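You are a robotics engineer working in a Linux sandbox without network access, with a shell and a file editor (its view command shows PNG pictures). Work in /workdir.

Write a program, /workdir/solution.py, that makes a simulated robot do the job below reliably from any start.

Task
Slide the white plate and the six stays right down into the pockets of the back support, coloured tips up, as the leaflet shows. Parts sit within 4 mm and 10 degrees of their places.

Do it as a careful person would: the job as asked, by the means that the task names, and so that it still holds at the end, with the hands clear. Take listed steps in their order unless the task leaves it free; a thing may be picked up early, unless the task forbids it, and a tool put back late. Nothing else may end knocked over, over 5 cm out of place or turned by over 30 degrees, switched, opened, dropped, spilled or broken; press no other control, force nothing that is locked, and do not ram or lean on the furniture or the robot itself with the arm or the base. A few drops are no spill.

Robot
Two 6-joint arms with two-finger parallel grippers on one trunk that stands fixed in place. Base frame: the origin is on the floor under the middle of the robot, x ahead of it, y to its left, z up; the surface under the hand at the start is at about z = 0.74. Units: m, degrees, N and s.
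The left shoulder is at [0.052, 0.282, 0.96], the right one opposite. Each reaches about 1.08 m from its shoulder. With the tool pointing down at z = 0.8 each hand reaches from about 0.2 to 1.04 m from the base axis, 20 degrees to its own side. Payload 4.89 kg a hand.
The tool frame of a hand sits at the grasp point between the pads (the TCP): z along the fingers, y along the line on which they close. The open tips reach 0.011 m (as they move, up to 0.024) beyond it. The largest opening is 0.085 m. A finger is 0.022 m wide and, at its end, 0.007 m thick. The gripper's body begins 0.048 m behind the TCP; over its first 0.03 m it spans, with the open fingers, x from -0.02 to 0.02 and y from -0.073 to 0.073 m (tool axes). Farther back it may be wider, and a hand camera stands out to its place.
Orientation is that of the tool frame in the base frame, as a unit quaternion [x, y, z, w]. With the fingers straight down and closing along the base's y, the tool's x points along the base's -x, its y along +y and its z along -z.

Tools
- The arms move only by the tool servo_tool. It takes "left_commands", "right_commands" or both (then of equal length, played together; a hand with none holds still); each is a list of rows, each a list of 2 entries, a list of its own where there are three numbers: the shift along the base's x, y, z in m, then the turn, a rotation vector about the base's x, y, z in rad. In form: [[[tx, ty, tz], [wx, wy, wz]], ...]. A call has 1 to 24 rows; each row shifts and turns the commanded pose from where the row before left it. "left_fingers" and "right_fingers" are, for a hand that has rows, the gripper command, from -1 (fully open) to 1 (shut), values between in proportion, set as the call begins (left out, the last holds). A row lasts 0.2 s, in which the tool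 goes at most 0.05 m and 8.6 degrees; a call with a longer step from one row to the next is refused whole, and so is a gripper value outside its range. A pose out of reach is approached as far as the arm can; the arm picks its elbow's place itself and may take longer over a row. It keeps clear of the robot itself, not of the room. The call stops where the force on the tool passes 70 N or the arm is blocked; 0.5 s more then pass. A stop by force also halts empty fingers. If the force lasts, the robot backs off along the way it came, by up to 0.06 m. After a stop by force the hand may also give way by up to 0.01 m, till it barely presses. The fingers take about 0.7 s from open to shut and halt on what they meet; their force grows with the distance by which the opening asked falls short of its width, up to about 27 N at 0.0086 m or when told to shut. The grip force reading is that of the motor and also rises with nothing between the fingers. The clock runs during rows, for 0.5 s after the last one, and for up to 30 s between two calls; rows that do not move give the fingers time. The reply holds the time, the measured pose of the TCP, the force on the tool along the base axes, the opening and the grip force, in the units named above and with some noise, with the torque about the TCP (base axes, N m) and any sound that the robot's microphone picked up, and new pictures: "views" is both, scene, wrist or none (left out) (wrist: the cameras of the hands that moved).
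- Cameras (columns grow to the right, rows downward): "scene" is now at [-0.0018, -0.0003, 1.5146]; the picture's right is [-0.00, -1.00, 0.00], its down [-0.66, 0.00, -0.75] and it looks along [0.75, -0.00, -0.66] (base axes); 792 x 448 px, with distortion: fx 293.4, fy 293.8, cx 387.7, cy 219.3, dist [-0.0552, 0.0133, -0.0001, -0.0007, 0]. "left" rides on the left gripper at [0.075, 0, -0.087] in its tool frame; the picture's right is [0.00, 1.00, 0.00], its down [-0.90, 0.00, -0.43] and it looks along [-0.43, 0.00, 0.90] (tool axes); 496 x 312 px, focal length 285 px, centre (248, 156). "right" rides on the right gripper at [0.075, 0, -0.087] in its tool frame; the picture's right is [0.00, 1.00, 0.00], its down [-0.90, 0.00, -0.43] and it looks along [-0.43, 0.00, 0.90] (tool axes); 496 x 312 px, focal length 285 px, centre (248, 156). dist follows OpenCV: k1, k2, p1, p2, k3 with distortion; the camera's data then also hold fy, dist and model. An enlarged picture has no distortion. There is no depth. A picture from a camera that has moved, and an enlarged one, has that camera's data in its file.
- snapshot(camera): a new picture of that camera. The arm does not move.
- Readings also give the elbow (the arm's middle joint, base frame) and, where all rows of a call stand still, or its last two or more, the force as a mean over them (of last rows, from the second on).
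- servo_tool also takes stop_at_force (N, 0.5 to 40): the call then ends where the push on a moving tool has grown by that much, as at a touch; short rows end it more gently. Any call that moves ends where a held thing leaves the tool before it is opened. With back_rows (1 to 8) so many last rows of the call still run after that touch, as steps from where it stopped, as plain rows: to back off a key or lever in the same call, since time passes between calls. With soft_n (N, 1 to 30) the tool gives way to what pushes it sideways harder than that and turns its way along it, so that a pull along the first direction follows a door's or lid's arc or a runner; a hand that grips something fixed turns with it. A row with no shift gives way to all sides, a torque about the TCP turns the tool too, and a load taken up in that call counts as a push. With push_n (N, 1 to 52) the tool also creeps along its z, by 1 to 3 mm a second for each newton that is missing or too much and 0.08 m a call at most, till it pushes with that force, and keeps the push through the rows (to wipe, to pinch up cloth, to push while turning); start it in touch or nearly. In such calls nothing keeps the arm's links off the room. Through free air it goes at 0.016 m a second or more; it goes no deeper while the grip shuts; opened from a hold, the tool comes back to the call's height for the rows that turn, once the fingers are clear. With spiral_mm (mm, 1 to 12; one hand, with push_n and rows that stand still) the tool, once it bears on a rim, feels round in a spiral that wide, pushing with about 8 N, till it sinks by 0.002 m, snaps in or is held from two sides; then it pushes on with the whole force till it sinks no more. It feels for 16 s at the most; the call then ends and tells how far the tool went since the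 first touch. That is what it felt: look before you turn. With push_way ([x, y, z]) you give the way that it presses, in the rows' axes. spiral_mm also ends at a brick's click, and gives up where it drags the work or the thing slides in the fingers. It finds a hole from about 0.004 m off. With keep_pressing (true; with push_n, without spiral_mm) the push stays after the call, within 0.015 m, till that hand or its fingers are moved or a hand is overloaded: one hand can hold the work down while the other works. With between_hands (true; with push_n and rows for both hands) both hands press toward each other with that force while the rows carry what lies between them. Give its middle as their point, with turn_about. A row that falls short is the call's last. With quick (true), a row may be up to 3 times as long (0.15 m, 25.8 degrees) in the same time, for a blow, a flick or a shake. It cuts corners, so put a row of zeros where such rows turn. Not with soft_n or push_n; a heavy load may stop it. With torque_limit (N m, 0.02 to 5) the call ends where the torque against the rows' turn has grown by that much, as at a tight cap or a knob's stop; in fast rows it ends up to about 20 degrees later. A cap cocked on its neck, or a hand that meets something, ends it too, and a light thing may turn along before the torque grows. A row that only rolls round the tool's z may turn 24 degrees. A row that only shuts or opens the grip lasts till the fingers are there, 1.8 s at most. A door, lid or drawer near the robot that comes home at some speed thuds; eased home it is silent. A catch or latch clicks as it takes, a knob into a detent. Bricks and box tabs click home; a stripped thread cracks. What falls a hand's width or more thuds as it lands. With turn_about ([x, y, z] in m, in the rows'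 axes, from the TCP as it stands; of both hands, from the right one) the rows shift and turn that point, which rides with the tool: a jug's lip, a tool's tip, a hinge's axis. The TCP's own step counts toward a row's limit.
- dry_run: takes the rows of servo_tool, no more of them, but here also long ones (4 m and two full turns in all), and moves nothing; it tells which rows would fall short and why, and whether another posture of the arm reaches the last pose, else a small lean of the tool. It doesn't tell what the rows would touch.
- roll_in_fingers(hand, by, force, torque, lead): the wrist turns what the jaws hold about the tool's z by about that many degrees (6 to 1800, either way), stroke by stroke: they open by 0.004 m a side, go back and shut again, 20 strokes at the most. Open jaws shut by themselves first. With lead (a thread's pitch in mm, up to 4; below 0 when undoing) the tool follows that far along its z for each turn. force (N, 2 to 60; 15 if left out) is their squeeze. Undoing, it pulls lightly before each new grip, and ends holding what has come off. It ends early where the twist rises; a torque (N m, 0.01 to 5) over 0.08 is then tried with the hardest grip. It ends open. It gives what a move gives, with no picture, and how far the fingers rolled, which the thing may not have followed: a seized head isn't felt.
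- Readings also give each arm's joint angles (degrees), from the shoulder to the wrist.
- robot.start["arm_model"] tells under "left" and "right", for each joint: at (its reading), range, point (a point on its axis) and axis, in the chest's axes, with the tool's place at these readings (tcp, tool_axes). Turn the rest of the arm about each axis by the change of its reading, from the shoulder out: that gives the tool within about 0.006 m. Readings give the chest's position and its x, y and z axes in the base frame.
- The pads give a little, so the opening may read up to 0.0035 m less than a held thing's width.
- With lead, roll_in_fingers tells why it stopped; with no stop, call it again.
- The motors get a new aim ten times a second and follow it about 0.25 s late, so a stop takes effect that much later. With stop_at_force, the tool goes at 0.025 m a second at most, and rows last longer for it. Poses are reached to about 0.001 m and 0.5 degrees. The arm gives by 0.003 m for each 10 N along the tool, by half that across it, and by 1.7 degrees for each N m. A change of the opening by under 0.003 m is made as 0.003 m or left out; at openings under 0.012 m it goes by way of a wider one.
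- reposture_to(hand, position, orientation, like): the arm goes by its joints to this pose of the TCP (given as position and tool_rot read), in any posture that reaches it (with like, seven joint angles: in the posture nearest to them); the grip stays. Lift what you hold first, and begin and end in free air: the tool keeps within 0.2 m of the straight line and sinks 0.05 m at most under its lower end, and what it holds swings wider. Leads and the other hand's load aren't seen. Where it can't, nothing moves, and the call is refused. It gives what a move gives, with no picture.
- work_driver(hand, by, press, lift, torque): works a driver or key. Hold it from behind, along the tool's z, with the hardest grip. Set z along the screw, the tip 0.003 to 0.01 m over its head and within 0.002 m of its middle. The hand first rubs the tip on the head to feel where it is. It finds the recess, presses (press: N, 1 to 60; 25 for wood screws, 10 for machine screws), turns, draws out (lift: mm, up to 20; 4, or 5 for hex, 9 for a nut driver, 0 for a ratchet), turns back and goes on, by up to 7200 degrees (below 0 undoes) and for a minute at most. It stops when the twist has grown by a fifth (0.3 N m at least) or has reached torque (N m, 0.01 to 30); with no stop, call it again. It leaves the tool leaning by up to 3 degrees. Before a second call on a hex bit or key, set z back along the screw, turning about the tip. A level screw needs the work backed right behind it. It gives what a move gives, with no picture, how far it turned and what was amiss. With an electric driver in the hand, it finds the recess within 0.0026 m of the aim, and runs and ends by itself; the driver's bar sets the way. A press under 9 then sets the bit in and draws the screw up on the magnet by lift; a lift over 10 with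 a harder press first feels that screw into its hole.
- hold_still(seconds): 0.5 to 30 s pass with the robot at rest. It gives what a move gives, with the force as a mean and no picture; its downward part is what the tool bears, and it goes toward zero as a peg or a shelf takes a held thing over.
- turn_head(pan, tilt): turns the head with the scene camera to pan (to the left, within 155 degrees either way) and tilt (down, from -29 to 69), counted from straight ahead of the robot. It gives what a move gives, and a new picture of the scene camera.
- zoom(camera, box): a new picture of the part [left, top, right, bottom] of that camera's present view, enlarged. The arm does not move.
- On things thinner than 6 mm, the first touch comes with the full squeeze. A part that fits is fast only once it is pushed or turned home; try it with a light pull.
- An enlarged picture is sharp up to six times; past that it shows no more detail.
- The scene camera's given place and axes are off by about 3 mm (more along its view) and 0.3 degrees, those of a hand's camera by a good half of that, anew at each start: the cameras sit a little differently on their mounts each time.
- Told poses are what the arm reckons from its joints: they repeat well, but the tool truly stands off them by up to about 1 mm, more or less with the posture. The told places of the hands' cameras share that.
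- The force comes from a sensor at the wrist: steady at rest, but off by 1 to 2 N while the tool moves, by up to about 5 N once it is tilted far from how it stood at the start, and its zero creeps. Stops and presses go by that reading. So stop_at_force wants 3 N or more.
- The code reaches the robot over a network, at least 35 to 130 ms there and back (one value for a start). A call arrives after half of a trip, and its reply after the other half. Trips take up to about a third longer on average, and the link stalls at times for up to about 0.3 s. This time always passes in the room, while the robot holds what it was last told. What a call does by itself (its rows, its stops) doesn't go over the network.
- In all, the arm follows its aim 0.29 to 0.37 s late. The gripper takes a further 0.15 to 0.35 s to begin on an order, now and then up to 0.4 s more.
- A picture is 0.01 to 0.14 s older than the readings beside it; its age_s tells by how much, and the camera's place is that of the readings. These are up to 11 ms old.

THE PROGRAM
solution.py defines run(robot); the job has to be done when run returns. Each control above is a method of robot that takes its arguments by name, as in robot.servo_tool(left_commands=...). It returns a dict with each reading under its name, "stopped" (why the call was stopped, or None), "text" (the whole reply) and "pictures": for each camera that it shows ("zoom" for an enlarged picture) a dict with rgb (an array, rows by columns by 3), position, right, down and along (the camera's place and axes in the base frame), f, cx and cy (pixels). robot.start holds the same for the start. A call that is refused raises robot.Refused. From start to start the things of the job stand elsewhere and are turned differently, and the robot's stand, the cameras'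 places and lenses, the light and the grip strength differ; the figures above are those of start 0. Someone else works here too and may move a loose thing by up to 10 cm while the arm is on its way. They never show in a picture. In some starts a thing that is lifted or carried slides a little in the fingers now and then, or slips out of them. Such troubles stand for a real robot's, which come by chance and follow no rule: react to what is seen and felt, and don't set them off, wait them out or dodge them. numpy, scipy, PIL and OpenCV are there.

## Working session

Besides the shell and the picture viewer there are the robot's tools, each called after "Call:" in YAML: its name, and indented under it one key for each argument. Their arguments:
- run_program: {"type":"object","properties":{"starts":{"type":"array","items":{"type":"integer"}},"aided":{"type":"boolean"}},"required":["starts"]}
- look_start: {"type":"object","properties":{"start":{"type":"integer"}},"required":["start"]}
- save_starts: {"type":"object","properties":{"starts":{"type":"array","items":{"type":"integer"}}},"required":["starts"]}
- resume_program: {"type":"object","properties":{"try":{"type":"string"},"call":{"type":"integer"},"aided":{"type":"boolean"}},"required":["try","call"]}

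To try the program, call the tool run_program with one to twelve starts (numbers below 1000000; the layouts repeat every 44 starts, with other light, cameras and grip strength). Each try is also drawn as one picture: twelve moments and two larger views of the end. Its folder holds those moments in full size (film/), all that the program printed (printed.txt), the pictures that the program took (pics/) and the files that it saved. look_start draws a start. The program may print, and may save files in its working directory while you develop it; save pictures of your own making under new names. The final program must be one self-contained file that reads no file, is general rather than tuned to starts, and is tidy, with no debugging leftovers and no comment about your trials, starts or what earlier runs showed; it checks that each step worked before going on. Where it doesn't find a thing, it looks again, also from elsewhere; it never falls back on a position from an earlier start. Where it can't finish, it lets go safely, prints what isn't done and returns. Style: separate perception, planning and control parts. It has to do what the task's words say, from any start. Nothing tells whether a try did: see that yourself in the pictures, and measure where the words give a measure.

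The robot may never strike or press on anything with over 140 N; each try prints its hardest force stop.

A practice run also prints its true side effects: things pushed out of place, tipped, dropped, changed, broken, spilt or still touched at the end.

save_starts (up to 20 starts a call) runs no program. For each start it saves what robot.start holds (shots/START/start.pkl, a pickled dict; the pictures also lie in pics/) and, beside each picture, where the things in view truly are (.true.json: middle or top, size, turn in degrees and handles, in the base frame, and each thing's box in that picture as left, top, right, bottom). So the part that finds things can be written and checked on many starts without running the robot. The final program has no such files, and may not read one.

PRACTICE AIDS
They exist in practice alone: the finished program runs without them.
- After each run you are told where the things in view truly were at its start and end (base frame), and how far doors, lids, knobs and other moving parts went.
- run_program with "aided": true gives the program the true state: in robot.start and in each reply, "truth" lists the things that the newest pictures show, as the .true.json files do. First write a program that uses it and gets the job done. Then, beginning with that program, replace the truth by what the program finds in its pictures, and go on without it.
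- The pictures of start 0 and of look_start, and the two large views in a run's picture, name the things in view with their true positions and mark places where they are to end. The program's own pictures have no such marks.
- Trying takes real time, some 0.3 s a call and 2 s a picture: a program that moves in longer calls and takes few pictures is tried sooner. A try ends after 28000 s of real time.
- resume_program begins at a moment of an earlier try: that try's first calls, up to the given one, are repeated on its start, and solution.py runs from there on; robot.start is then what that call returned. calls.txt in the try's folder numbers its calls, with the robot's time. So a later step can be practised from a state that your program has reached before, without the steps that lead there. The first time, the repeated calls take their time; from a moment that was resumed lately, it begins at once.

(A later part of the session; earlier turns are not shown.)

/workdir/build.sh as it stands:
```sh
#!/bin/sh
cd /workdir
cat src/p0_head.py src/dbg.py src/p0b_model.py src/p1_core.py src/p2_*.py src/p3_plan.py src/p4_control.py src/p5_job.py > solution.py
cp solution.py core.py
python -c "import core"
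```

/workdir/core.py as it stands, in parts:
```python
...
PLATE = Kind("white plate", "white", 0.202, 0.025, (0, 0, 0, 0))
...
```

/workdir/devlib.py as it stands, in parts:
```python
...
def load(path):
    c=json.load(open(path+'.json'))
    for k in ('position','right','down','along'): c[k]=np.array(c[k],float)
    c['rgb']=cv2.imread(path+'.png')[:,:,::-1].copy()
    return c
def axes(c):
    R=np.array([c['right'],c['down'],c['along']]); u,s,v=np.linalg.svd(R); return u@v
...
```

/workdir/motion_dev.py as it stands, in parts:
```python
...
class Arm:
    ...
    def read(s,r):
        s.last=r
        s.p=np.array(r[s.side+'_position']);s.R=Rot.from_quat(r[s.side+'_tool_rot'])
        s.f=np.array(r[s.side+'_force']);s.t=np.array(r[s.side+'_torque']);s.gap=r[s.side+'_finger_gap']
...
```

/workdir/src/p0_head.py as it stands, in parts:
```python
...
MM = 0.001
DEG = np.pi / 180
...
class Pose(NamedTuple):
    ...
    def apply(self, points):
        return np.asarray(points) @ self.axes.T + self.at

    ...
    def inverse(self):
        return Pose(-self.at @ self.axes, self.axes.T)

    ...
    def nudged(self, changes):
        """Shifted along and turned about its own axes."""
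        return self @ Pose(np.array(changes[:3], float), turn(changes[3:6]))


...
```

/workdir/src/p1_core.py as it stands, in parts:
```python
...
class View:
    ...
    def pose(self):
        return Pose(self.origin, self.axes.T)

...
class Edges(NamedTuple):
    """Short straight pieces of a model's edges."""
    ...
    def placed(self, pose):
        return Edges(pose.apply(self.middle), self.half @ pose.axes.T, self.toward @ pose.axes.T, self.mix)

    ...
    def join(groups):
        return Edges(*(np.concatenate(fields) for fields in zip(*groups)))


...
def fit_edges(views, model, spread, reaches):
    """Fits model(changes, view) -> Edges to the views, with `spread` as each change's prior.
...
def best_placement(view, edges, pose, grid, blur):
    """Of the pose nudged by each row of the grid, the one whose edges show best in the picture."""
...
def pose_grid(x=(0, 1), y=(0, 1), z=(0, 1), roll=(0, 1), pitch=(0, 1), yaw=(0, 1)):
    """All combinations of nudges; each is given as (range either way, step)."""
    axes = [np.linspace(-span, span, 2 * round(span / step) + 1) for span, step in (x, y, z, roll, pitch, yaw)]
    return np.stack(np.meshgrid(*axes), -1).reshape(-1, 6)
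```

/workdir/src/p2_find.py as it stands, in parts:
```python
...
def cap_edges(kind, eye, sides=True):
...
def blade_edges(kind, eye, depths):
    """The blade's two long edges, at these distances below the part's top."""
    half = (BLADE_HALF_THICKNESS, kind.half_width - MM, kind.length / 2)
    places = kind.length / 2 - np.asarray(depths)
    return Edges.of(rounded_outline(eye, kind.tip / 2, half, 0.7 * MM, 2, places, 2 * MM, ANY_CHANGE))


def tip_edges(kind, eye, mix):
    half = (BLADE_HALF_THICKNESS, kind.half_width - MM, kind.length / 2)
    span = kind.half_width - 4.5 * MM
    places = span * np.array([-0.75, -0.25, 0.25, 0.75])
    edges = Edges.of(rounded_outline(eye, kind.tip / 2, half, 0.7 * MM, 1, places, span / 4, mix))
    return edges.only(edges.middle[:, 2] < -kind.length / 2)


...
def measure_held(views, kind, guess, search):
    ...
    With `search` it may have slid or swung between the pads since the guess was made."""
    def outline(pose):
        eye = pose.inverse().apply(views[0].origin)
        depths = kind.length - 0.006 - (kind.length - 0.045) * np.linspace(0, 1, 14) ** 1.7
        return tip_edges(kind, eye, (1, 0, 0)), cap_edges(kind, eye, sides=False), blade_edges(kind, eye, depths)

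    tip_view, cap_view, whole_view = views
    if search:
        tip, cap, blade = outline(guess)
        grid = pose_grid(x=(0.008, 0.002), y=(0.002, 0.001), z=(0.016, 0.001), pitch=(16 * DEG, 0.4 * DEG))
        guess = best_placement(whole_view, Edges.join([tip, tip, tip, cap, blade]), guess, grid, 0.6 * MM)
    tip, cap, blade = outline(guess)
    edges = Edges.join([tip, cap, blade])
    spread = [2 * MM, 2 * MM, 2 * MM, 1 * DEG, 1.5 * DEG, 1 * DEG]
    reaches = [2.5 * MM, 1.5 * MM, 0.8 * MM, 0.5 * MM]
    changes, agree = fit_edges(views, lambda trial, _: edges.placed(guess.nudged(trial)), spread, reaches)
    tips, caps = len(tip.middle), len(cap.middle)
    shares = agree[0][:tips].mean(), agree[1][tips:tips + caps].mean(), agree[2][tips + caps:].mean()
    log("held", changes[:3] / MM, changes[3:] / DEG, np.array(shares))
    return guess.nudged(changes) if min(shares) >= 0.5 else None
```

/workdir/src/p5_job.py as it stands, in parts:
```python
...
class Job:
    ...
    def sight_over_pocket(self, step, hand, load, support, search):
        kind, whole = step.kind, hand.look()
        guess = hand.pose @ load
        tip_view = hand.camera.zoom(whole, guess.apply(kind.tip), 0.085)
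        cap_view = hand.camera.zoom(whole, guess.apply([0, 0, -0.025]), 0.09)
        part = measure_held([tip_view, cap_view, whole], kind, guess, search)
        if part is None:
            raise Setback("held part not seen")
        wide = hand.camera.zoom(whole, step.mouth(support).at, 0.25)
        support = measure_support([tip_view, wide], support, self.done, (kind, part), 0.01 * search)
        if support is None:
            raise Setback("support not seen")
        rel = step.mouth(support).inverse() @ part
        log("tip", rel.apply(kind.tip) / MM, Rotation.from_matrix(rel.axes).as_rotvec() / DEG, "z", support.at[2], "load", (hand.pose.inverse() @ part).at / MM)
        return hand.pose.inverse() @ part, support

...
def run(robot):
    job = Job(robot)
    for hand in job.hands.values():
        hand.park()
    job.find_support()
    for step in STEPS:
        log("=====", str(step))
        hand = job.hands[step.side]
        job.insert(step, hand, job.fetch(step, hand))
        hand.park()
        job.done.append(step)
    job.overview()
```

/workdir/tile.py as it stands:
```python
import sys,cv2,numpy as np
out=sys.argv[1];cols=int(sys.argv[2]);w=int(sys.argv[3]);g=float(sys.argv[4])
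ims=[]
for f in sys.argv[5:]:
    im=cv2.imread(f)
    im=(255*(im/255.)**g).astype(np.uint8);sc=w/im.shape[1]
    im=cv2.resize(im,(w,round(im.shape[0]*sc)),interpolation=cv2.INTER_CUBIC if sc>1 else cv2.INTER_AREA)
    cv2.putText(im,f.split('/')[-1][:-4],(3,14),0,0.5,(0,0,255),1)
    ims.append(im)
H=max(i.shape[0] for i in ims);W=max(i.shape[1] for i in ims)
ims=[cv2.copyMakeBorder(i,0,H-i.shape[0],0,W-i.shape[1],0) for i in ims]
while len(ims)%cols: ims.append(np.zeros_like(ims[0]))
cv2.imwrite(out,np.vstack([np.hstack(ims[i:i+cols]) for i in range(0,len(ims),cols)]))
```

View /workdir/v/a.png

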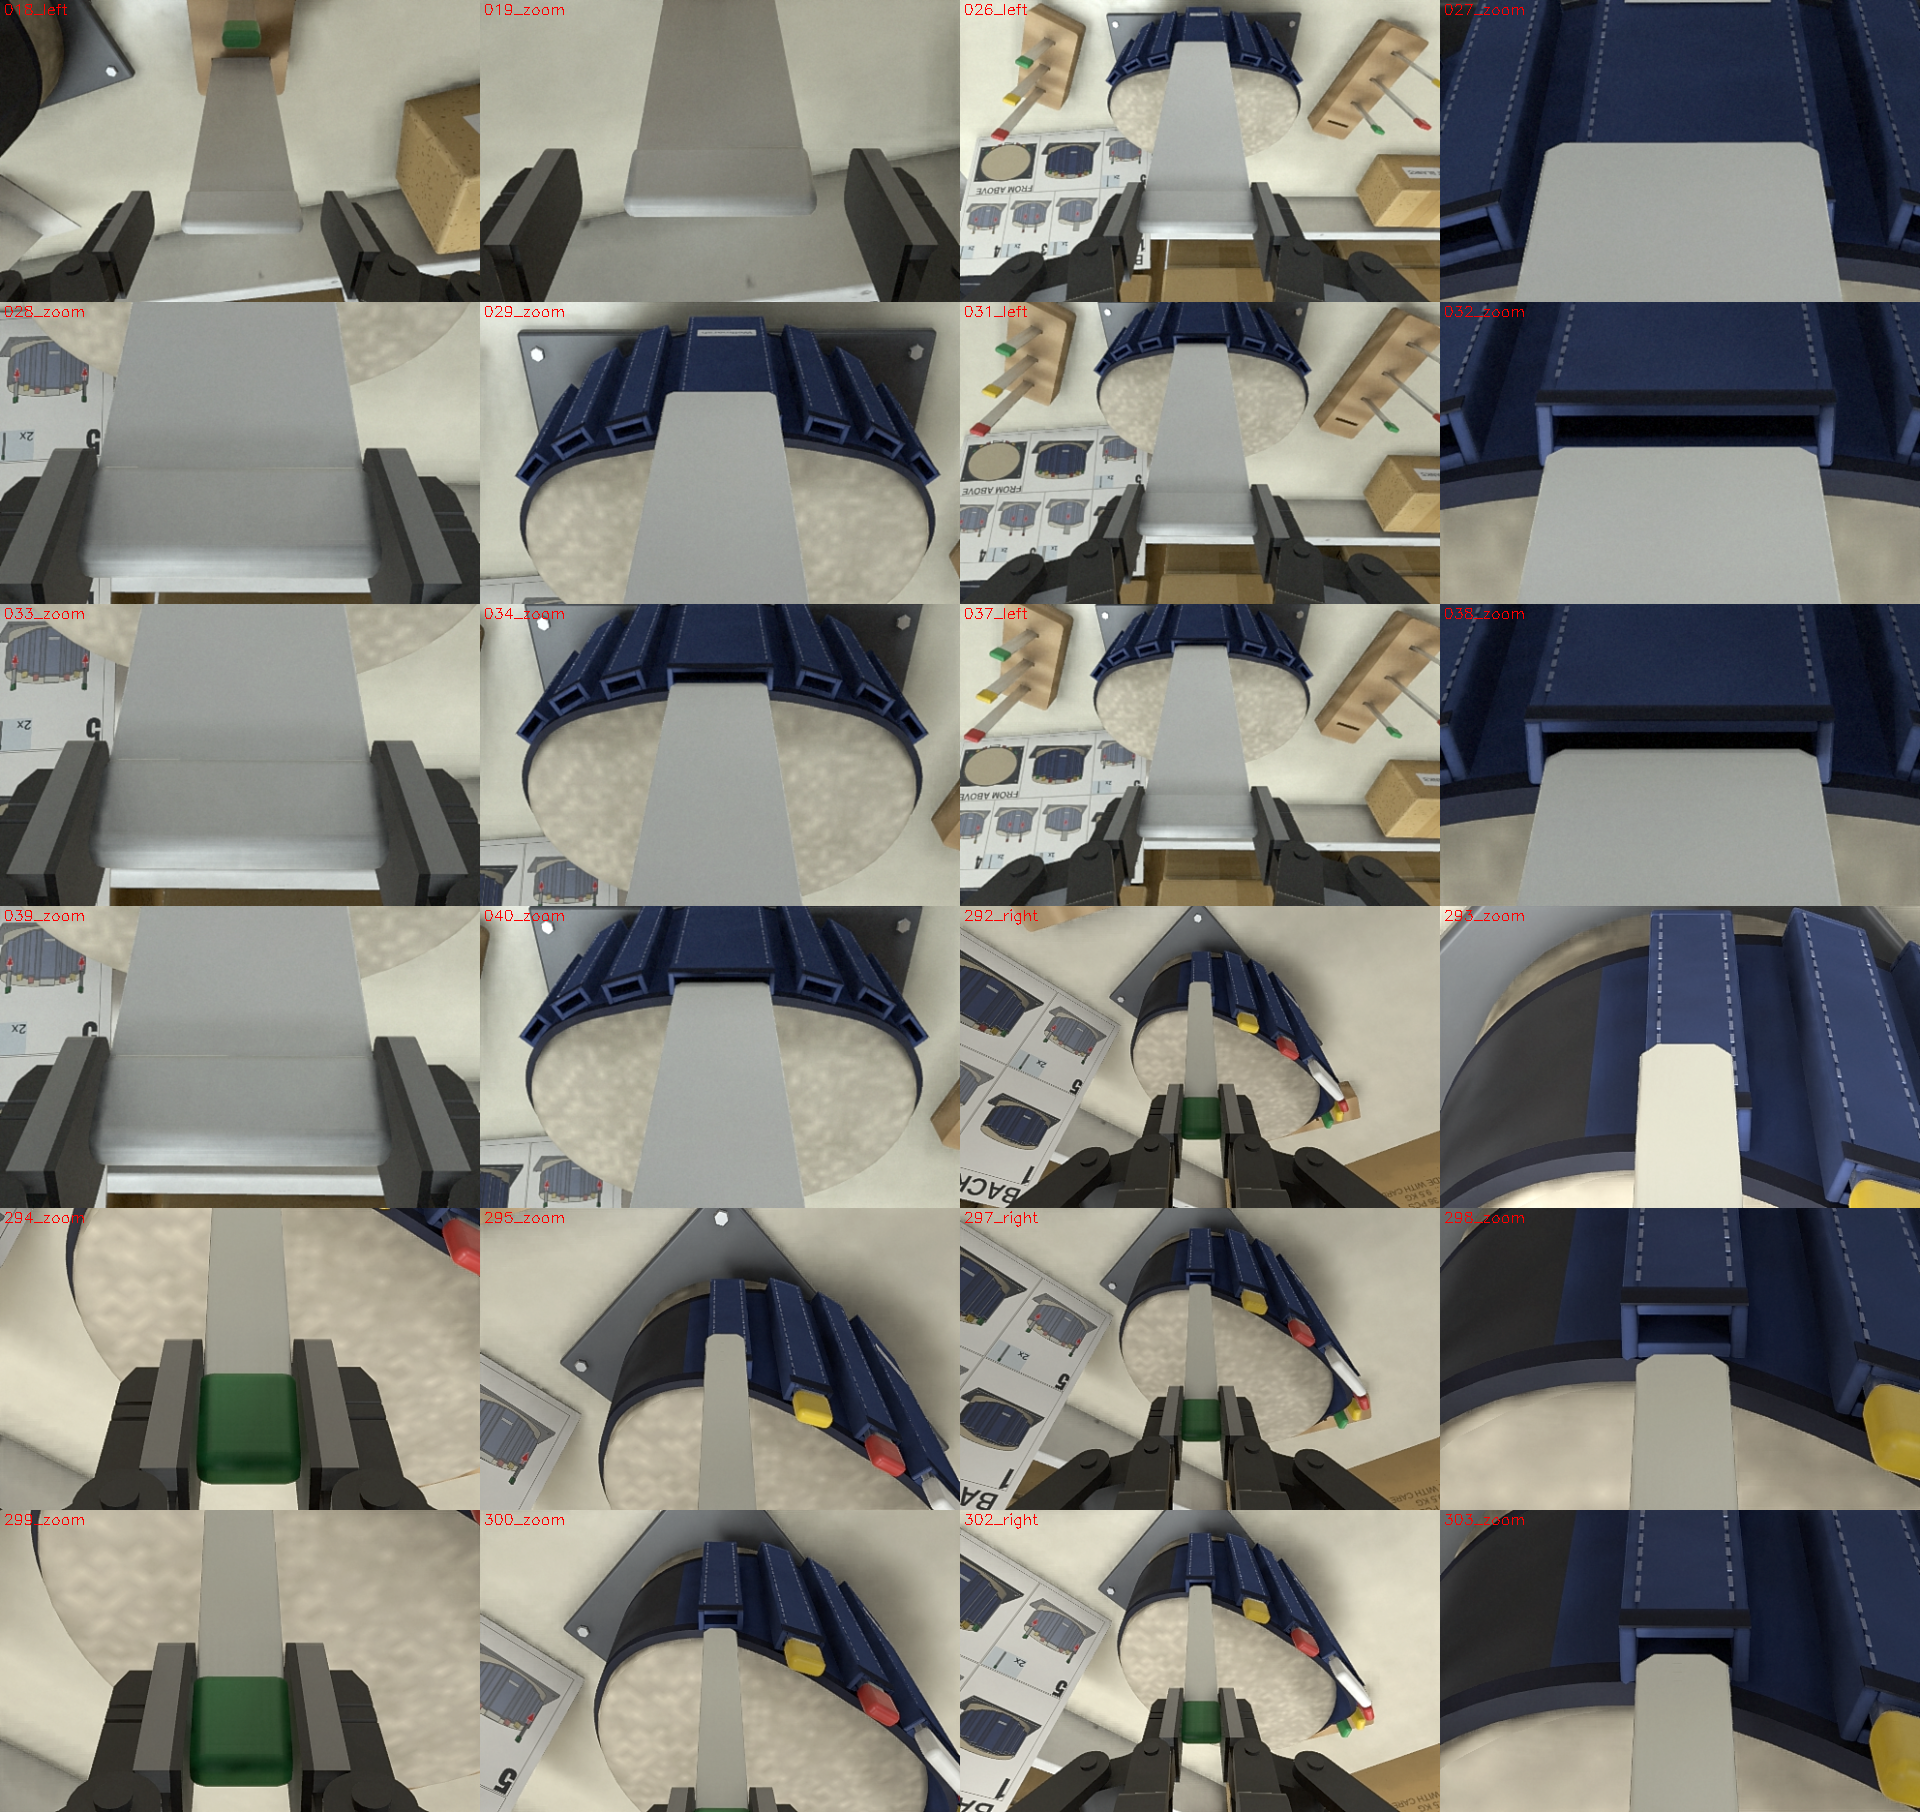

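```bash
cd /workdir && cat > src/dbg.py <<'EOF'
np.set_printoptions(precision=3, suppress=True, linewidth=200)
CALLS = [0]


def log(*words):
    with open("log.txt", "a") as f:
        print(CALLS[0], *[round(float(w), 4) if isinstance(w, (float, np.floating)) else np.round(w, 2) if isinstance(w, np.ndarray) and np.abs(w).max() > 1.5 else w for w in words], file=f)


class Counted:
    def __init__(self, robot):
        self._robot = robot

    def __getattr__(self, name):
        value = getattr(self._robot, name)
        if name in ("start", "Refused"):
            return value

        def call(**kw):
            CALLS[0] += 1
            reply = value(**kw)
            for line in reply.get("text", "").splitlines():
                if any(w in line.lower() for w in ("sound", "heard", "thud", "short", "slid", "slip")):
                    log("TEXT", line[:200])
            return reply
        return call


EOF
python - <<'EOF'
s=open('/workdir/src/p2_find.py').read()
old=s[s.index("    def outline(pose):"):]
new='''    def outline(pose):
        eye = pose.inverse().apply(views[0].origin)
        depths = kind.length - 0.006 - (kind.length - 0.045) * np.linspace(0, 1, 14) ** 1.7
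        upper = blade_edges(kind, eye, np.array([24, 29, 34, 39]) * MM)
        if kind is not PLATE:
            upper = cap_edges(kind, eye, sides=False)
        return tip_edges(kind, eye, (1, 0, 0)), upper, blade_edges(kind, eye, depths)

    if search:
        tip, upper, blade = outline(guess)
        grid = pose_grid(x=(0.008, 0.002), y=(0.002, 0.001), z=(0.016, 0.001), pitch=(16 * DEG, 0.4 * DEG))
        guess = best_placement(views[-1], Edges.join([tip, tip, tip, upper, blade]), guess, grid, 0.6 * MM)
    tip, upper, blade = outline(guess)
    edges = Edges.join([tip, upper, blade])
    spread = [2 * MM, 2 * MM, 2 * MM, 1 * DEG, 1.5 * DEG, 1 * DEG]
    reaches = [2.5 * MM, 1.5 * MM, 0.8 * MM, 0.5 * MM]
    changes, agree = fit_edges(views, lambda trial, _: edges.placed(guess.nudged(trial)), spread, reaches)
    tips, uppers = len(tip.middle), len(upper.middle)
    shares = agree[0][:tips].mean(), agree[1][tips:tips + uppers].mean(), agree[2][tips + uppers:].mean()
    log("held", changes[:3] / MM, changes[3:] / DEG, np.array(shares))
    return guess.nudged(changes) if min(shares) >= 0.5 else None


'''
s=s.replace(old,new)
open('/workdir/src/p2_find.py','w').write(s)
s=open('/workdir/src/p5_job.py').read()
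s=s.replace("    job = Job(robot)","    robot = Counted(robot)\n    job = Job(robot)")
s=s.replace('''"load", (hand.pose.inverse() @ part).at / MM)''','''"load", (hand.pose.inverse() @ part).at / MM, Rotation.from_matrix((hand.pose.inverse() @ part).axes.T @ (hand.pose.inverse() @ guess).axes).as_rotvec() / DEG, ((hand.pose.inverse() @ part).at - load.at) / MM, hand.gap)''')
open('/workdir/src/p5_job.py','w').write(s)
EOF
./build.sh
```

```text
(no output)
```

Call:
run_program:
  starts: [1,2,3,4,5,6,7,8,9,10,11,12]

```text
start 1: the program ran to its end; ended at 368 s after 284 calls; force stops 0; side effects: none; picture: runs/014_start1/film.png
truly, at the start (base frame, m): lumbar plate middle [0.882, 0.288, 0.849], turned -94.0 degrees; red tipped stay middle [0.779, 0.295, 0.842], turned -94.0 degrees; red tipped stay middle [0.798, -0.271, 0.842], turned -127.0 degrees; yellow tipped stay middle [0.727, 0.298, 0.829], turned -94.0 degrees; yellow tipped stay middle [0.757, -0.24, 0.829], turned -127.0 degrees; green tipped stay middle [0.716, -0.209, 0.815], turned -127.0 degrees; green tipped stay middle [0.832, 0.291, 0.815], turned -94.0 degrees
truly, at the end (base frame, m): lumbar plate middle [0.66, 0.05, 0.871], turned -90.0 degrees; red tipped stay middle [0.667, 0.103, 0.868], turned -105.0 degrees; red tipped stay middle [0.667, -0.004, 0.868], turned -75.0 degrees; yellow tipped stay middle [0.682, 0.139, 0.865], turned -117.0 degrees; yellow tipped stay middle [0.682, -0.04, 0.865], turned -62.0 degrees; green tipped stay middle [0.707, -0.073, 0.863], turned -46.0 degrees; green tipped stay middle [0.706, 0.172, 0.863], turned -138.0 degrees

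start 2: the program crashed; ended at 336 s after 268 calls; force stops 0; side effects: ls stay5 is still touched; picture: runs/014_start2/film.png
truly, at the start (base frame, m): lumbar plate middle [0.789, 0.244, 0.849], turned -87.0 degrees; red tipped stay middle [0.685, 0.239, 0.842], turned -87.0 degrees; red tipped stay middle [0.726, -0.357, 0.842], turned -114.0 degrees; yellow tipped stay middle [0.633, 0.236, 0.829], turned -87.0 degrees; yellow tipped stay middle [0.679, -0.335, 0.829], turned -114.0 degrees; green tipped stay middle [0.632, -0.314, 0.815], turned -114.0 degrees; green tipped stay middle [0.738, 0.242, 0.815], turned -87.0 degrees; short stay holder middle [0.681, -0.336, 0.762], turned -114.0 degrees; long stay holder middle [0.714, 0.24, 0.762], turned -87.0 degrees
truly, at the end (base frame, m): lumbar plate middle [0.66, -0.05, 0.871], turned -90.0 degrees; red tipped stay middle [0.667, 0.003, 0.868], turned -105.0 degrees; red tipped stay middle [0.667, -0.104, 0.868], turned -75.0 degrees; yellow tipped stay middle [0.682, 0.04, 0.865], turned -118.0 degrees; yellow tipped stay middle [0.682, -0.14, 0.865], turned -62.0 degrees; green tipped stay middle [0.709, -0.165, 0.992], turned -44.0 degrees; green tipped stay middle [0.706, 0.072, 0.863], turned -135.0 degrees; short stay holder middle [0.681, -0.336, 0.762], turned -114.0 degrees; back support leaflet middle [0.976, -0.321, 0.873], turned -107.0 degrees
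Traceback (most recent call last):
  File "solution.py", line 885, in run
    job.insert(step, hand, job.fetch(step, hand))
    ~~~~~~~~~~^^^^^^^^^^^^^^^^^^^^^^^^^^^^^^^^^^^
  File "solution.py", line 853, in insert
    load, support = self.sight_over_pocket(step, hand, load, support, False)
                    ~~~~~~~~~~~~~~~~~~~~~~^^^^^^^^^^^^^^^^^^^^^^^^^^^^^^^^^^
  File "solution.py", line 843, in sight_over_pocket
    raise Setback("support not seen")
<run_path>.Setback: support not seen

start 3: the program crashed; ended at 280 s after 239 calls; force stops 0; side effects: ls stay6 is still touched; picture: runs/014_start3/film.png
truly, at the start (base frame, m): lumbar plate middle [0.82, 0.386, 0.849], turned -98.0 degrees; red tipped stay middle [0.717, 0.4, 0.842], turned -98.0 degrees; red tipped stay middle [0.809, -0.138, 0.842], turned -106.0 degrees; yellow tipped stay middle [0.666, 0.407, 0.829], turned -98.0 degrees; yellow tipped stay middle [0.759, -0.124, 0.829], turned -106.0 degrees; green tipped stay middle [0.71, -0.109, 0.815], turned -106.0 degrees; green tipped stay middle [0.77, 0.393, 0.815], turned -98.0 degrees; long stay holder middle [0.746, 0.396, 0.762], turned -98.0 degrees
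truly, at the end (base frame, m): lumbar plate middle [0.66, 0.149, 0.871], turned -90.0 degrees; red tipped stay middle [0.667, 0.203, 0.868], turned -105.0 degrees; red tipped stay middle [0.667, 0.097, 0.868], turned -75.0 degrees; yellow tipped stay middle [0.682, 0.24, 0.865], turned -118.0 degrees; yellow tipped stay middle [0.682, 0.06, 0.865], turned -61.0 degrees; green tipped stay middle [0.709, -0.109, 0.815], turned -106.0 degrees; green tipped stay middle [0.705, 0.273, 0.975], turned -136.0 degrees; long stay holder middle [0.746, 0.396, 0.762], turned -98.0 degrees
Traceback (most recent call last):
  File "solution.py", line 885, in run
    job.insert(step, hand, job.fetch(step, hand))
    ~~~~~~~~~~^^^^^^^^^^^^^^^^^^^^^^^^^^^^^^^^^^^
  File "solution.py", line 859, in insert
    raise Setback("on the rim")
<run_path>.Setback: on the rim

start 4: the program ran to its end; ended at 351 s after 284 calls; force stops 0; side effects: none; picture: runs/014_start4/film.png
truly, at the start (base frame, m): lumbar plate middle [0.751, 0.298, 0.849], turned -75.0 degrees; red tipped stay middle [0.651, 0.272, 0.842], turned -75.0 degrees; red tipped stay middle [0.809, -0.292, 0.842], turned -111.0 degrees; yellow tipped stay middle [0.601, 0.258, 0.829], turned -75.0 degrees; yellow tipped stay middle [0.761, -0.273, 0.829], turned -111.0 degrees; green tipped stay middle [0.713, -0.255, 0.815], turned -111.0 degrees; green tipped stay middle [0.702, 0.285, 0.815], turned -75.0 degrees; long stay holder middle [0.679, 0.279, 0.762], turned -75.0 degrees; short stay holder middle [0.763, -0.274, 0.762], turned -111.0 degrees
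truly, at the end (base frame, m): lumbar plate middle [0.71, -0.001, 0.871], turned -90.0 degrees; red tipped stay middle [0.717, 0.053, 0.868], turned -105.0 degrees; red tipped stay middle [0.718, -0.054, 0.868], turned -75.0 degrees; yellow tipped stay middle [0.732, 0.089, 0.865], turned -118.0 degrees; yellow tipped stay middle [0.732, -0.09, 0.865], turned -62.0 degrees; green tipped stay middle [0.756, -0.123, 0.863], turned -45.0 degrees; green tipped stay middle [0.756, 0.122, 0.863], turned -136.0 degrees

start 5: the program crashed; ended at 132 s after 111 calls; force stops 0; side effects: ls stay2 is still touched; picture: runs/014_start5/film.png
truly, at the start (base frame, m): lumbar plate middle [0.931, 0.292, 0.849], turned -58.0 degrees; red tipped stay middle [0.842, 0.238, 0.842], turned -58.0 degrees; red tipped stay middle [0.769, -0.317, 0.842], turned -81.0 degrees; yellow tipped stay middle [0.798, 0.211, 0.829], turned -58.0 degrees; yellow tipped stay middle [0.718, -0.326, 0.829], turned -81.0 degrees; green tipped stay middle [0.667, -0.334, 0.815], turned -81.0 degrees; green tipped stay middle [0.887, 0.266, 0.815], turned -58.0 degrees; short stay holder middle [0.72, -0.325, 0.762], turned -81.0 degrees
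truly, at the end (base frame, m): lumbar plate middle [0.659, -0.051, 0.871], turned -90.0 degrees; red tipped stay middle [0.667, 0.002, 0.868], turned -105.0 degrees; red tipped stay middle [0.665, -0.104, 1.05], turned -74.0 degrees; yellow tipped stay middle [0.798, 0.211, 0.829], turned -58.0 degrees; yellow tipped stay middle [0.718, -0.326, 0.829], turned -81.0 degrees; green tipped stay middle [0.667, -0.334, 0.815], turned -81.0 degrees; green tipped stay middle [0.887, 0.266, 0.815], turned -58.0 degrees; short stay holder middle [0.72, -0.325, 0.762], turned -81.0 degrees
Traceback (most recent call last):
  File "solution.py", line 885, in run
    job.insert(step, hand, job.fetch(step, hand))
    ~~~~~~~~~~^^^^^^^^^^^^^^^^^^^^^^^^^^^^^^^^^^^
  File "solution.py", line 853, in insert
    load, support = self.sight_over_pocket(step, hand, load, support, False)
                    ~~~~~~~~~~~~~~~~~~~~~~^^^^^^^^^^^^^^^^^^^^^^^^^^^^^^^^^^
  File "solution.py", line 843, in sight_over_pocket
    raise Setback("support not seen")
<run_path>.Setback: support not seen

start 6: the program ran to its end; ended at 336 s after 284 calls; force stops 0; side effects: none; picture: runs/014_start6/film.png
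truly, at the start (base frame, m): lumbar plate middle [0.734, 0.388, 0.849], turned -72.0 degrees; red tipped stay middle [0.635, 0.357, 0.842], turned -72.0 degrees; red tipped stay middle [0.748, -0.212, 0.842], turned -115.0 degrees; yellow tipped stay middle [0.586, 0.341, 0.829], turned -72.0 degrees; yellow tipped stay middle [0.701, -0.19, 0.829], turned -115.0 degrees; green tipped stay middle [0.655, -0.168, 0.815], turned -115.0 degrees; green tipped stay middle [0.685, 0.373, 0.815], turned -72.0 degrees; long stay holder middle [0.662, 0.365, 0.762], turned -72.0 degrees
truly, at the end (base frame, m): lumbar plate middle [0.66, 0.099, 0.871], turned -90.0 degrees; red tipped stay middle [0.668, 0.153, 0.868], turned -105.0 degrees; red tipped stay middle [0.667, 0.047, 0.868], turned -75.0 degrees; yellow tipped stay middle [0.682, 0.19, 0.865], turned -118.0 degrees; yellow tipped stay middle [0.682, 0.01, 0.865], turned -62.0 degrees; green tipped stay middle [0.706, -0.022, 0.862], turned -44.0 degrees; green tipped stay middle [0.706, 0.223, 0.863], turned -135.0 degrees

start 7: the program crashed; ended at 337 s after 278 calls; force stops 0; side effects: ls stay5 is still touched; picture: runs/014_start7/film.png
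truly, at the start (base frame, m): lumbar plate middle [0.73, 0.356, 0.849], turned -99.0 degrees; red tipped stay middle [0.628, 0.372, 0.842], turned -99.0 degrees; red tipped stay middle [0.748, -0.196, 0.842], turned -84.0 degrees; yellow tipped stay middle [0.577, 0.379, 0.829], turned -99.0 degrees; yellow tipped stay middle [0.697, -0.201, 0.829], turned -84.0 degrees; green tipped stay middle [0.645, -0.207, 0.815], turned -84.0 degrees; green tipped stay middle [0.68, 0.363, 0.815], turned -99.0 degrees
truly, at the end (base frame, m): lumbar plate middle [0.66, 0.1, 0.871], turned -90.0 degrees; red tipped stay middle [0.668, 0.153, 0.868], turned -105.0 degrees; red tipped stay middle [0.667, 0.046, 0.868], turned -74.0 degrees; yellow tipped stay middle [0.682, 0.189, 0.865], turned -118.0 degrees; yellow tipped stay middle [0.682, 0.01, 0.865], turned -62.0 degrees; green tipped stay middle [0.704, -0.024, 0.976], turned -45.0 degrees; green tipped stay middle [0.706, 0.223, 0.862], turned -132.0 degrees; short stay holder middle [0.699, -0.201, 0.762], turned -84.0 degrees
Traceback (most recent call last):
  File "solution.py", line 885, in run
    job.insert(step, hand, job.fetch(step, hand))
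    ~~~~~~~~~~^^^^^^^^^^^^^^^^^^^^^^^^^^^^^^^^^^^
  File "solution.py", line 859, in insert
    raise Setback("on the rim")
<run_path>.Setback: on the rim

start 8: the program crashed; ended at 38 s after 38 calls; force stops 0; side effects: ls stay0 is still touched; picture: runs/014_start8/film.png
truly, at the start (base frame, m): lumbar plate middle [0.907, 0.324, 0.849], turned -85.0 degrees; red tipped stay middle [0.804, 0.316, 0.842], turned -85.0 degrees; red tipped stay middle [0.83, -0.254, 0.842], turned -78.0 degrees; yellow tipped stay middle [0.752, 0.311, 0.829], turned -85.0 degrees; yellow tipped stay middle [0.779, -0.265, 0.829], turned -78.0 degrees; green tipped stay middle [0.729, -0.276, 0.815], turned -78.0 degrees; green tipped stay middle [0.856, 0.32, 0.815], turned -85.0 degrees; short stay holder middle [0.781, -0.264, 0.762], turned -78.0 degrees
truly, at the end (base frame, m): lumbar plate middle [0.662, 0.051, 0.999], turned -90.0 degrees; red tipped stay middle [0.804, 0.316, 0.842], turned -85.0 degrees; red tipped stay middle [0.83, -0.254, 0.842], turned -78.0 degrees; yellow tipped stay middle [0.752, 0.311, 0.829], turned -85.0 degrees; yellow tipped stay middle [0.779, -0.265, 0.829], turned -78.0 degrees; green tipped stay middle [0.729, -0.276, 0.815], turned -78.0 degrees; green tipped stay middle [0.856, 0.32, 0.815], turned -85.0 degrees
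Traceback (most recent call last):
  File "solution.py", line 885, in run
    job.insert(step, hand, job.fetch(step, hand))
    ~~~~~~~~~~^^^^^^^^^^^^^^^^^^^^^^^^^^^^^^^^^^^
  File "solution.py", line 863, in insert
    raise Setback("stuck")
<run_path>.Setback: stuck

start 9: the program ran to its end; ended at 337 s after 284 calls; force stops 0; side effects: none; picture: runs/014_start9/film.png
truly, at the start (base frame, m): lumbar plate middle [0.74, 0.223, 0.849], turned -80.0 degrees; red tipped stay middle [0.638, 0.206, 0.842], turned -80.0 degrees; red tipped stay middle [0.72, -0.279, 0.842], turned -81.0 degrees; yellow tipped stay middle [0.587, 0.197, 0.829], turned -80.0 degrees; yellow tipped stay middle [0.669, -0.288, 0.829], turned -81.0 degrees; green tipped stay middle [0.618, -0.296, 0.815], turned -81.0 degrees; green tipped stay middle [0.69, 0.215, 0.815], turned -80.0 degrees; short stay holder middle [0.672, -0.287, 0.762], turned -81.0 degrees; long stay holder middle [0.666, 0.211, 0.762], turned -80.0 degrees
truly, at the end (base frame, m): lumbar plate middle [0.66, -0.051, 0.871], turned -90.0 degrees; red tipped stay middle [0.668, 0.003, 0.868], turned -105.0 degrees; red tipped stay middle [0.667, -0.103, 0.868], turned -75.0 degrees; yellow tipped stay middle [0.682, 0.039, 0.865], turned -118.0 degrees; yellow tipped stay middle [0.682, -0.14, 0.865], turned -65.0 degrees; green tipped stay middle [0.706, -0.173, 0.863], turned -42.0 degrees; green tipped stay middle [0.706, 0.072, 0.863], turned -136.0 degrees

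start 10: the program ran to its end; ended at 351 s after 284 calls; force stops 0; side effects: none; picture: runs/014_start10/film.png
truly, at the start (base frame, m): lumbar plate middle [0.983, 0.26, 0.849], turned -86.0 degrees; red tipped stay middle [0.88, 0.252, 0.842], turned -86.0 degrees; red tipped stay middle [0.77, -0.309, 0.842], turned -101.0 degrees; yellow tipped stay middle [0.829, 0.248, 0.829], turned -86.0 degrees; yellow tipped stay middle [0.72, -0.299, 0.829], turned -101.0 degrees; green tipped stay middle [0.669, -0.289, 0.815], turned -101.0 degrees; green tipped stay middle [0.933, 0.256, 0.815], turned -86.0 degrees
truly, at the end (base frame, m): lumbar plate middle [0.71, -0.001, 0.871], turned -90.0 degrees; red tipped stay middle [0.717, 0.053, 0.868], turned -105.0 degrees; red tipped stay middle [0.718, -0.054, 0.868], turned -75.0 degrees; yellow tipped stay middle [0.732, 0.09, 0.865], turned -118.0 degrees; yellow tipped stay middle [0.732, -0.09, 0.865], turned -63.0 degrees; green tipped stay middle [0.756, -0.124, 0.862], turned -44.0 degrees; green tipped stay middle [0.756, 0.122, 0.863], turned -137.0 degrees

start 11: the program ran to its end; ended at 346 s after 284 calls; force stops 0; side effects: none; picture: runs/014_start11/film.png
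truly, at the start (base frame, m): lumbar plate middle [0.855, 0.248, 0.849], turned -101.0 degrees; red tipped stay middle [0.753, 0.267, 0.842], turned -101.0 degrees; red tipped stay middle [0.86, -0.308, 0.842], turned -93.0 degrees; yellow tipped stay middle [0.703, 0.277, 0.829], turned -101.0 degrees; yellow tipped stay middle [0.808, -0.305, 0.829], turned -93.0 degrees; green tipped stay middle [0.757, -0.303, 0.815], turned -93.0 degrees; green tipped stay middle [0.805, 0.258, 0.815], turned -101.0 degrees; long stay holder middle [0.781, 0.262, 0.762], turned -101.0 degrees
truly, at the end (base frame, m): lumbar plate middle [0.66, -0.05, 0.871], turned -90.0 degrees; red tipped stay middle [0.667, 0.002, 0.868], turned -105.0 degrees; red tipped stay middle [0.667, -0.103, 0.868], turned -75.0 degrees; yellow tipped stay middle [0.682, 0.039, 0.865], turned -118.0 degrees; yellow tipped stay middle [0.682, -0.14, 0.865], turned -62.0 degrees; green tipped stay middle [0.707, -0.173, 0.862], turned -44.0 degrees; green tipped stay middle [0.706, 0.072, 0.863], turned -135.0 degrees

start 12: the program ran to its end; ended at 339 s after 284 calls; force stops 0; side effects: none; picture: runs/014_start12/film.png
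truly, at the start (base frame, m): lumbar plate middle [0.804, 0.371, 0.849], turned -97.0 degrees; red tipped stay middle [0.701, 0.385, 0.842], turned -97.0 degrees; red tipped stay middle [0.841, -0.197, 0.842], turned -121.0 degrees; yellow tipped stay middle [0.65, 0.391, 0.829], turned -97.0 degrees; yellow tipped stay middle [0.797, -0.171, 0.829], turned -121.0 degrees; green tipped stay middle [0.752, -0.144, 0.815], turned -121.0 degrees; green tipped stay middle [0.753, 0.378, 0.815], turned -97.0 degrees; short stay holder middle [0.799, -0.172, 0.762], turned -121.0 degrees
truly, at the end (base frame, m): lumbar plate middle [0.66, 0.1, 0.871], turned -89.0 degrees; red tipped stay middle [0.667, 0.153, 0.868], turned -105.0 degrees; red tipped stay middle [0.668, 0.047, 0.868], turned -74.0 degrees; yellow tipped stay middle [0.682, 0.189, 0.865], turned -120.0 degrees; yellow tipped stay middle [0.682, 0.01, 0.865], turned -62.0 degrees; green tipped stay middle [0.707, -0.023, 0.863], turned -44.0 degrees; green tipped stay middle [0.706, 0.222, 0.863], turned -136.0 degrees
```

```bash
cd /workdir; for s in 2 3 5 7 8; do echo "--- $s"; tail -14 runs/014_start$s/log.txt | cut -c1-190; done; grep -h TEXT runs/014_*/log.txt | cut -d' ' -f2- | sort | uniq -c | head
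```

```text
--- 2
241 press True -0.8 [0.  0.  1.3]
243 ===== right green stay
245 rack right 1.1676 (array([ 0.683, -0.339,  0.785]), np.float64(-25.500000000000004))
245 lean 16.0
249 upright [ 0.632 -0.316  0.881] [ -0.05  -2.18 -24.56] 1.0 True
252 upright [ 0.632 -0.316  0.881] [ -0.06  -2.15 -24.5 ] 1.0 True
255 upright [ 0.631 -0.316  0.882] [ -0.05  -1.98 -24.64] 1.0 True
255 grip error [0.857 0.366 0.174]
256 gap 0.0179 [0.1 1.3 0.2]
262 held [-5.1   0.09  3.12] [ 0.19 -1.85 -0.  ] [1.  0.5 1. ]
263 support [-0.052  0.841 -1.46 ] [-0.     0.001 -0.737] [3, 12] 25
263 tip [-38.83  -1.34  34.72] [ 0.466 -0.329 -0.171] z 0.9535 load [-1.9  -2.29 -0.88] [-0.186  0.252  0.004] [ 2.55 -1.91 -2.04] 0.0179
267 held [ 3.73 -0.45 -1.98] [0.075 1.227 0.177] [1.    1.    0.857]
268 support [ 0.333  0.862 -1.498] [-0.039 -0.02  -0.05 ] [4, 14] 41
--- 3
217 gap 0.018 [-0.1  1.4  1.1]
223 held [-1.67 -0.55  1.25] [ 0.25 -0.52 -0.08] [1. 1. 1.]
224 support [ 0.721 -1.214 -0.714] [-0.023 -0.039  0.296] [15, 34] 36
224 tip [-35.92 -11.89  37.15] [0.281 0.064 0.159] z 0.9503 load [-4.21 -0.88  2.68] [-0.25  -0.28   0.082] [ 1.24 -0.53 -1.68] 0.018
228 held [ 1.231 -0.067 -0.809] [0.093 0.374 0.167] [1.    1.    0.929]
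229 support [0.159 0.268 0.155] [-0.047 -0.015 -0.026] [20, 35] 42
229 tip [ 0.4  1.2 13.2] [0.396 0.507 0.371] z 0.9504 load [-5.16 -0.95  3.8 ] [-0.093 -0.374 -0.167] [-0.953 -0.072  1.124] 0.018
233 held [ 0.452  0.382 -0.343] [-0.261  0.161 -0.222] [1.    1.    0.964]
234 support [-0.158  0.087 -0.202] [-0.013 -0.04  -0.013] [17, 34] 38
234 tip [ 0.15 -1.25  4.28] [-0.3    0.973  0.147] z 0.9502 load [-5.5  -0.57  4.26] [ 0.261 -0.161  0.222] [-0.335  0.382  0.458] 0.018
235 stopped stopped in row 8 (left hand): the force on the tool changed by as much as was asked; the commanded pose now lies on the row's line, as far along as the tool got [0.702 0.275 1.04
238 held [-0.215 -0.249  0.206] [ 0.12  -0.039 -0.177] [1.    1.    0.964]
239 support [ 0.045 -0.179  0.171] [-0.018 -0.028 -0.016] [11, 28] 32
239 tip [-0.76 -0.63 -2.8 ] [-0.214  0.982 -0.029] z 0.9504 load [-5.35 -0.82  4.  ] [-0.12   0.039  0.177] [ 0.147 -0.247 -0.26 ] 0.018
--- 5
84 press True -0.2 [-0.3 -0.6  0.9]
86 ===== right red stay
88 rack right 1.5043 (array([ 0.715, -0.319,  0.785]), np.float64(9.0))
88 lean 16.0
92 upright [ 0.771 -0.317  0.932] [-0.14 -1.88  9.92] 1.0 True
95 upright [ 0.771 -0.317  0.933] [-0.1  -1.83  9.62] 1.0 True
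98 upright [ 0.77  -0.317  0.934] [-0.09 -1.87  9.32] 1.0 True
98 grip error [-0.409  0.463  0.214]
99 gap 0.0181 [ 0.4 -1.1  1.2]
105 held [-2.33 -0.21  1.24] [ 0.025 -0.759  0.171] [1. 1. 1.]
106 support [-0.69 -0.33  2.39] [-0.183  0.009  0.033] [23, 72] 76
106 tip [-38.19   6.36  36.58] [ 0.534 -0.014 -0.287] z 0.9494 load [-4.78 -0.73  2.84] [-0.027 -0.441 -0.17 ] [ 0.212 -0.205 -0.36 ] 0.0181
110 held [ 0.175 -0.212 -0.084] [0.028 0.033 0.118] [1. 1. 1.]
111 support [-0.204  0.051  0.551] [-0.002 -0.014  0.081] [27, 29] 70
--- 7
256 gap 0.018 [-0.6 -0.3 -0.9]
262 held [-0.722  0.042  0.249] [ 0.207 -0.269 -0.726] [1. 1. 1.]
263 support [ 0.353  0.169 -0.654] [ 0.019 -0.027  0.264] [6, 24] 27
263 tip [-37.83   1.71  35.52] [-0.136 -0.709 -0.229] z 0.9503 load [-1.35 -0.76  2.45] [-0.21   0.669  0.726] [ 2.54 -0.99 -0.99] 0.018
267 held [ 0.878 -0.006 -0.455] [0.005 0.247 0.066] [1. 1. 1.]
268 support [0.127 0.444 0.046] [ 0.037 -0.007  0.063] [20, 36] 41
268 tip [ 0.11 -0.72 13.9 ] [ 0.172  0.065 -0.2  ] z 0.9504 load [-2.07 -0.76  3.12] [-0.005 -0.247 -0.066] [-0.724 -0.006  0.673] 0.018
272 held [ 0.234 -0.097 -0.244] [0.047 0.068 0.111] [1. 1. 1.]
273 support [ 0.257 -0.132  0.036] [ 0.037 -0.02  -0.019] [15, 33] 37
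273 tip [ 0.36 -0.29  3.71] [ 0.196  0.16  -0.071] z 0.9504 load [-2.23 -0.86  3.42] [-0.047 -0.068 -0.111] [-0.159 -0.096  0.299] 0.018
274 stopped stopped in row 8 (right hand): the force on the tool changed by as much as was asked; the commanded pose now lies on the row's line, as far along as the tool got [ 0.701 -0.026  
277 held [-0.184  0.066  0.137] [-0.017 -0.006 -0.08 ] [1. 1. 1.]
278 support [-0.077  0.056  0.119] [ 0.009 -0.02  -0.005] [11, 28] 32
278 tip [-0.77  0.58 -2.28] [ 0.18   0.128 -0.165] z 0.9505 load [-2.09 -0.79  3.24] [0.017 0.006 0.08 ] [ 0.14   0.065 -0.182] 0.018
--- 8
18 upright [0.905 0.325 0.948] [ 0.12 -1.59  4.84] 0.9615 True
18 grip error [-2.28  0.05  0.55]
19 gap 0.05 [ 0.2  0.2 -0.2]
25 held [-0.208  0.018 -0.558] [ 0.076 -0.083  0.164] [1.    0.875 0.821]
26 support [ 1.02  0.05 -1.99] [ 0.092 -0.012 -0.128] [12, 88] 96
26 tip [-34.33   3.93  37.24] [ 0.   -2.45  0.02] z 0.949 load [ 5.   -0.03  1.01] [-0.07  2.48 -0.17] [ 8.02  0.03 -1.74] 0.05
30 held [-1.408 -0.307 -0.347] [ 0.101 -0.456  0.036] [1.    0.75  0.786]
31 support [0.208 0.1   0.055] [0.137 0.068 0.074] [32, 90] 90
31 tip [ 0.77  1.24 13.38] [ 0.086 -0.786  0.066] z 0.9491 load [ 6.45 -0.34  1.01] [-0.101  0.456 -0.036] [ 1.45  -0.309  0.004] 0.05
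35 held [0.421 0.055 0.15 ] [-0.019  0.163 -0.014] [1.    0.625 0.893]
36 support [ 0.015  0.119 -0.195] [-0.045 -0.042 -0.013] [27, 88] 88
36 tip [ 0.15 -0.01  4.31] [ 0.113 -0.568  0.078] z 0.9489 load [ 6.01 -0.28  0.96] [ 0.019 -0.163  0.014] [-0.444  0.055 -0.05 ] 0.05
37 entered [ 0.5  0.6 -0.6]
38 stopped stopped in row 10 (left hand): the force on the tool changed by as much as was asked; the commanded pose now lies on the row's line, as far along as the tool got [0.663 0.051 1.1 
```

```bash
cd /workdir && cat > summ.py <<'EOF'
import sys,re,glob,numpy as np
def nums(l): return [float(x) for x in re.findall(r'-?\d+\.?\d*(?:e-?\d+)?',l)]
for f in sorted(glob.glob(f'runs/{sys.argv[1]}_*/log.txt'),key=lambda f:int(re.search(r'start(\d+)',f).group(1))):
    print(f.split('/')[1],end=': ')
    for l in open(f):
        w=l.split()
        if w[1]=='=====': print(' |',w[2][0]+w[3][0],end=' ');k=0
        if w[1]=='tip':
            n=nums(l);d=np.array(n[11:14]);t=np.array(n[14:17])
            if np.abs(d).max()>1.0 or np.abs(t).max()>2: print(f'#{k}r{d[1]:.1f}t{t[0]:.0f},{t[2]:.0f}',end=' ')
            k+=1
        if w[1]=='down':
            n=nums(l)[1:]
            if np.abs(n).max()>2: print('F',n,end=' ')
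        if w[1]=='press':
            n=nums(l)
            if abs(n[1])>1.2: print('P',n[1],end=' ')
    print()
EOF
python summ.py 014
```

```text
014_start1:  | wp  | lr  | rr  | ly F [1.1, -2.2, 0.9]  | ry  | lg  | rg #0r0.3t2,-2 F [3.1, 3.9, 2.4] 
014_start2:  | wp F [2.2, 0.1, 0.5]  | lr  | rr #0r-0.3t0,-0 F [3.8, 2.1, 3.4]  | ly  | ry #0r0.5t3,-3 #1r-1.0t-3,3 F [4.0, 2.6, 3.0]  | lg #0r0.2t2,-2 #1r-0.8t-2,3  | rg #0r0.3t3,-2 
014_start3:  | wp  | lr  | rr  | ly F [2.1, 4.9, 2.1]  | ry  | lg 
014_start4:  | wp  | lr #0r-0.1t2,-3  | rr #0r-0.0t0,-1 F [2.2, 1.2, 0.2]  | ly  | ry #0r0.4t2,-2 #1r-0.6t-2,2  | lg #0r0.1t2,-3 #1r-1.1t-3,3 F [0.3, -3.3, 2.5]  | rg #0r0.2t2,-2 
014_start5:  | wp #0r-0.4t-1,-0  | lr  | rr 
014_start6:  | wp #0r-0.1t-1,-4 F [3.8, 0.4, 1.0]  | lr  | rr  | ly  | ry  | lg #0r-0.4t0,-1  | rg 
014_start7:  | wp  | lr #0r-0.1t2,4  | rr F [2.7, -0.5, 0.6]  | ly  | ry #0r-0.3t2,3  | lg #0r0.9t2,-0 F [2.7, -1.8, 1.3]  | rg #0r0.7t3,-1 
014_start8:  | wp #0r2.5t8,-2 
014_start9:  | wp  | lr  | rr  | ly #0r-0.2t-0,-0 #1r0.2t1,3 F [2.8, 0.0, 1.6]  | ry F [4.1, 0.1, 2.1]  | lg  | rg 
014_start10:  | wp  | lr  | rr F [5.6, 0.2, 2.2]  | ly  | ry  | lg  | rg #0r0.7t3,0 F [2.4, 1.5, 0.7] 
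014_start11:  | wp #0r-0.4t1,3 F [4.2, -1.0, 2.5]  | lr  | rr F [3.9, 1.3, 1.7]  | ly #0r-0.1t1,3  | ry F [4.1, 3.3, 2.3]  | lg  | rg F [1.2, 2.4, 1.9] 
014_start12:  | wp #0r0.7t3,-1 #1r-0.8t-3,1  | lr F [4.3, 2.8, 2.3]  | rr F [4.0, 0.6, 2.2]  | ly  | ry F [3.2, -0.1, 1.9]  | lg  | rg F [3.8, 3.1, 1.9] 
```

```bash
cd /workdir && l(){ ls runs/014_start$1/pics/*.png | tail -$2 | head -$3; }; python tile.py v/a.png 4 480 0.7 $(l 3 7 1) $(l 3 3 1) $(l 7 7 1) $(l 7 3 1) $(l 2 7 3) $(l 2 1 1) $(l 5 4 4) $(l 8 12 4)
```

```text
(no output)
```

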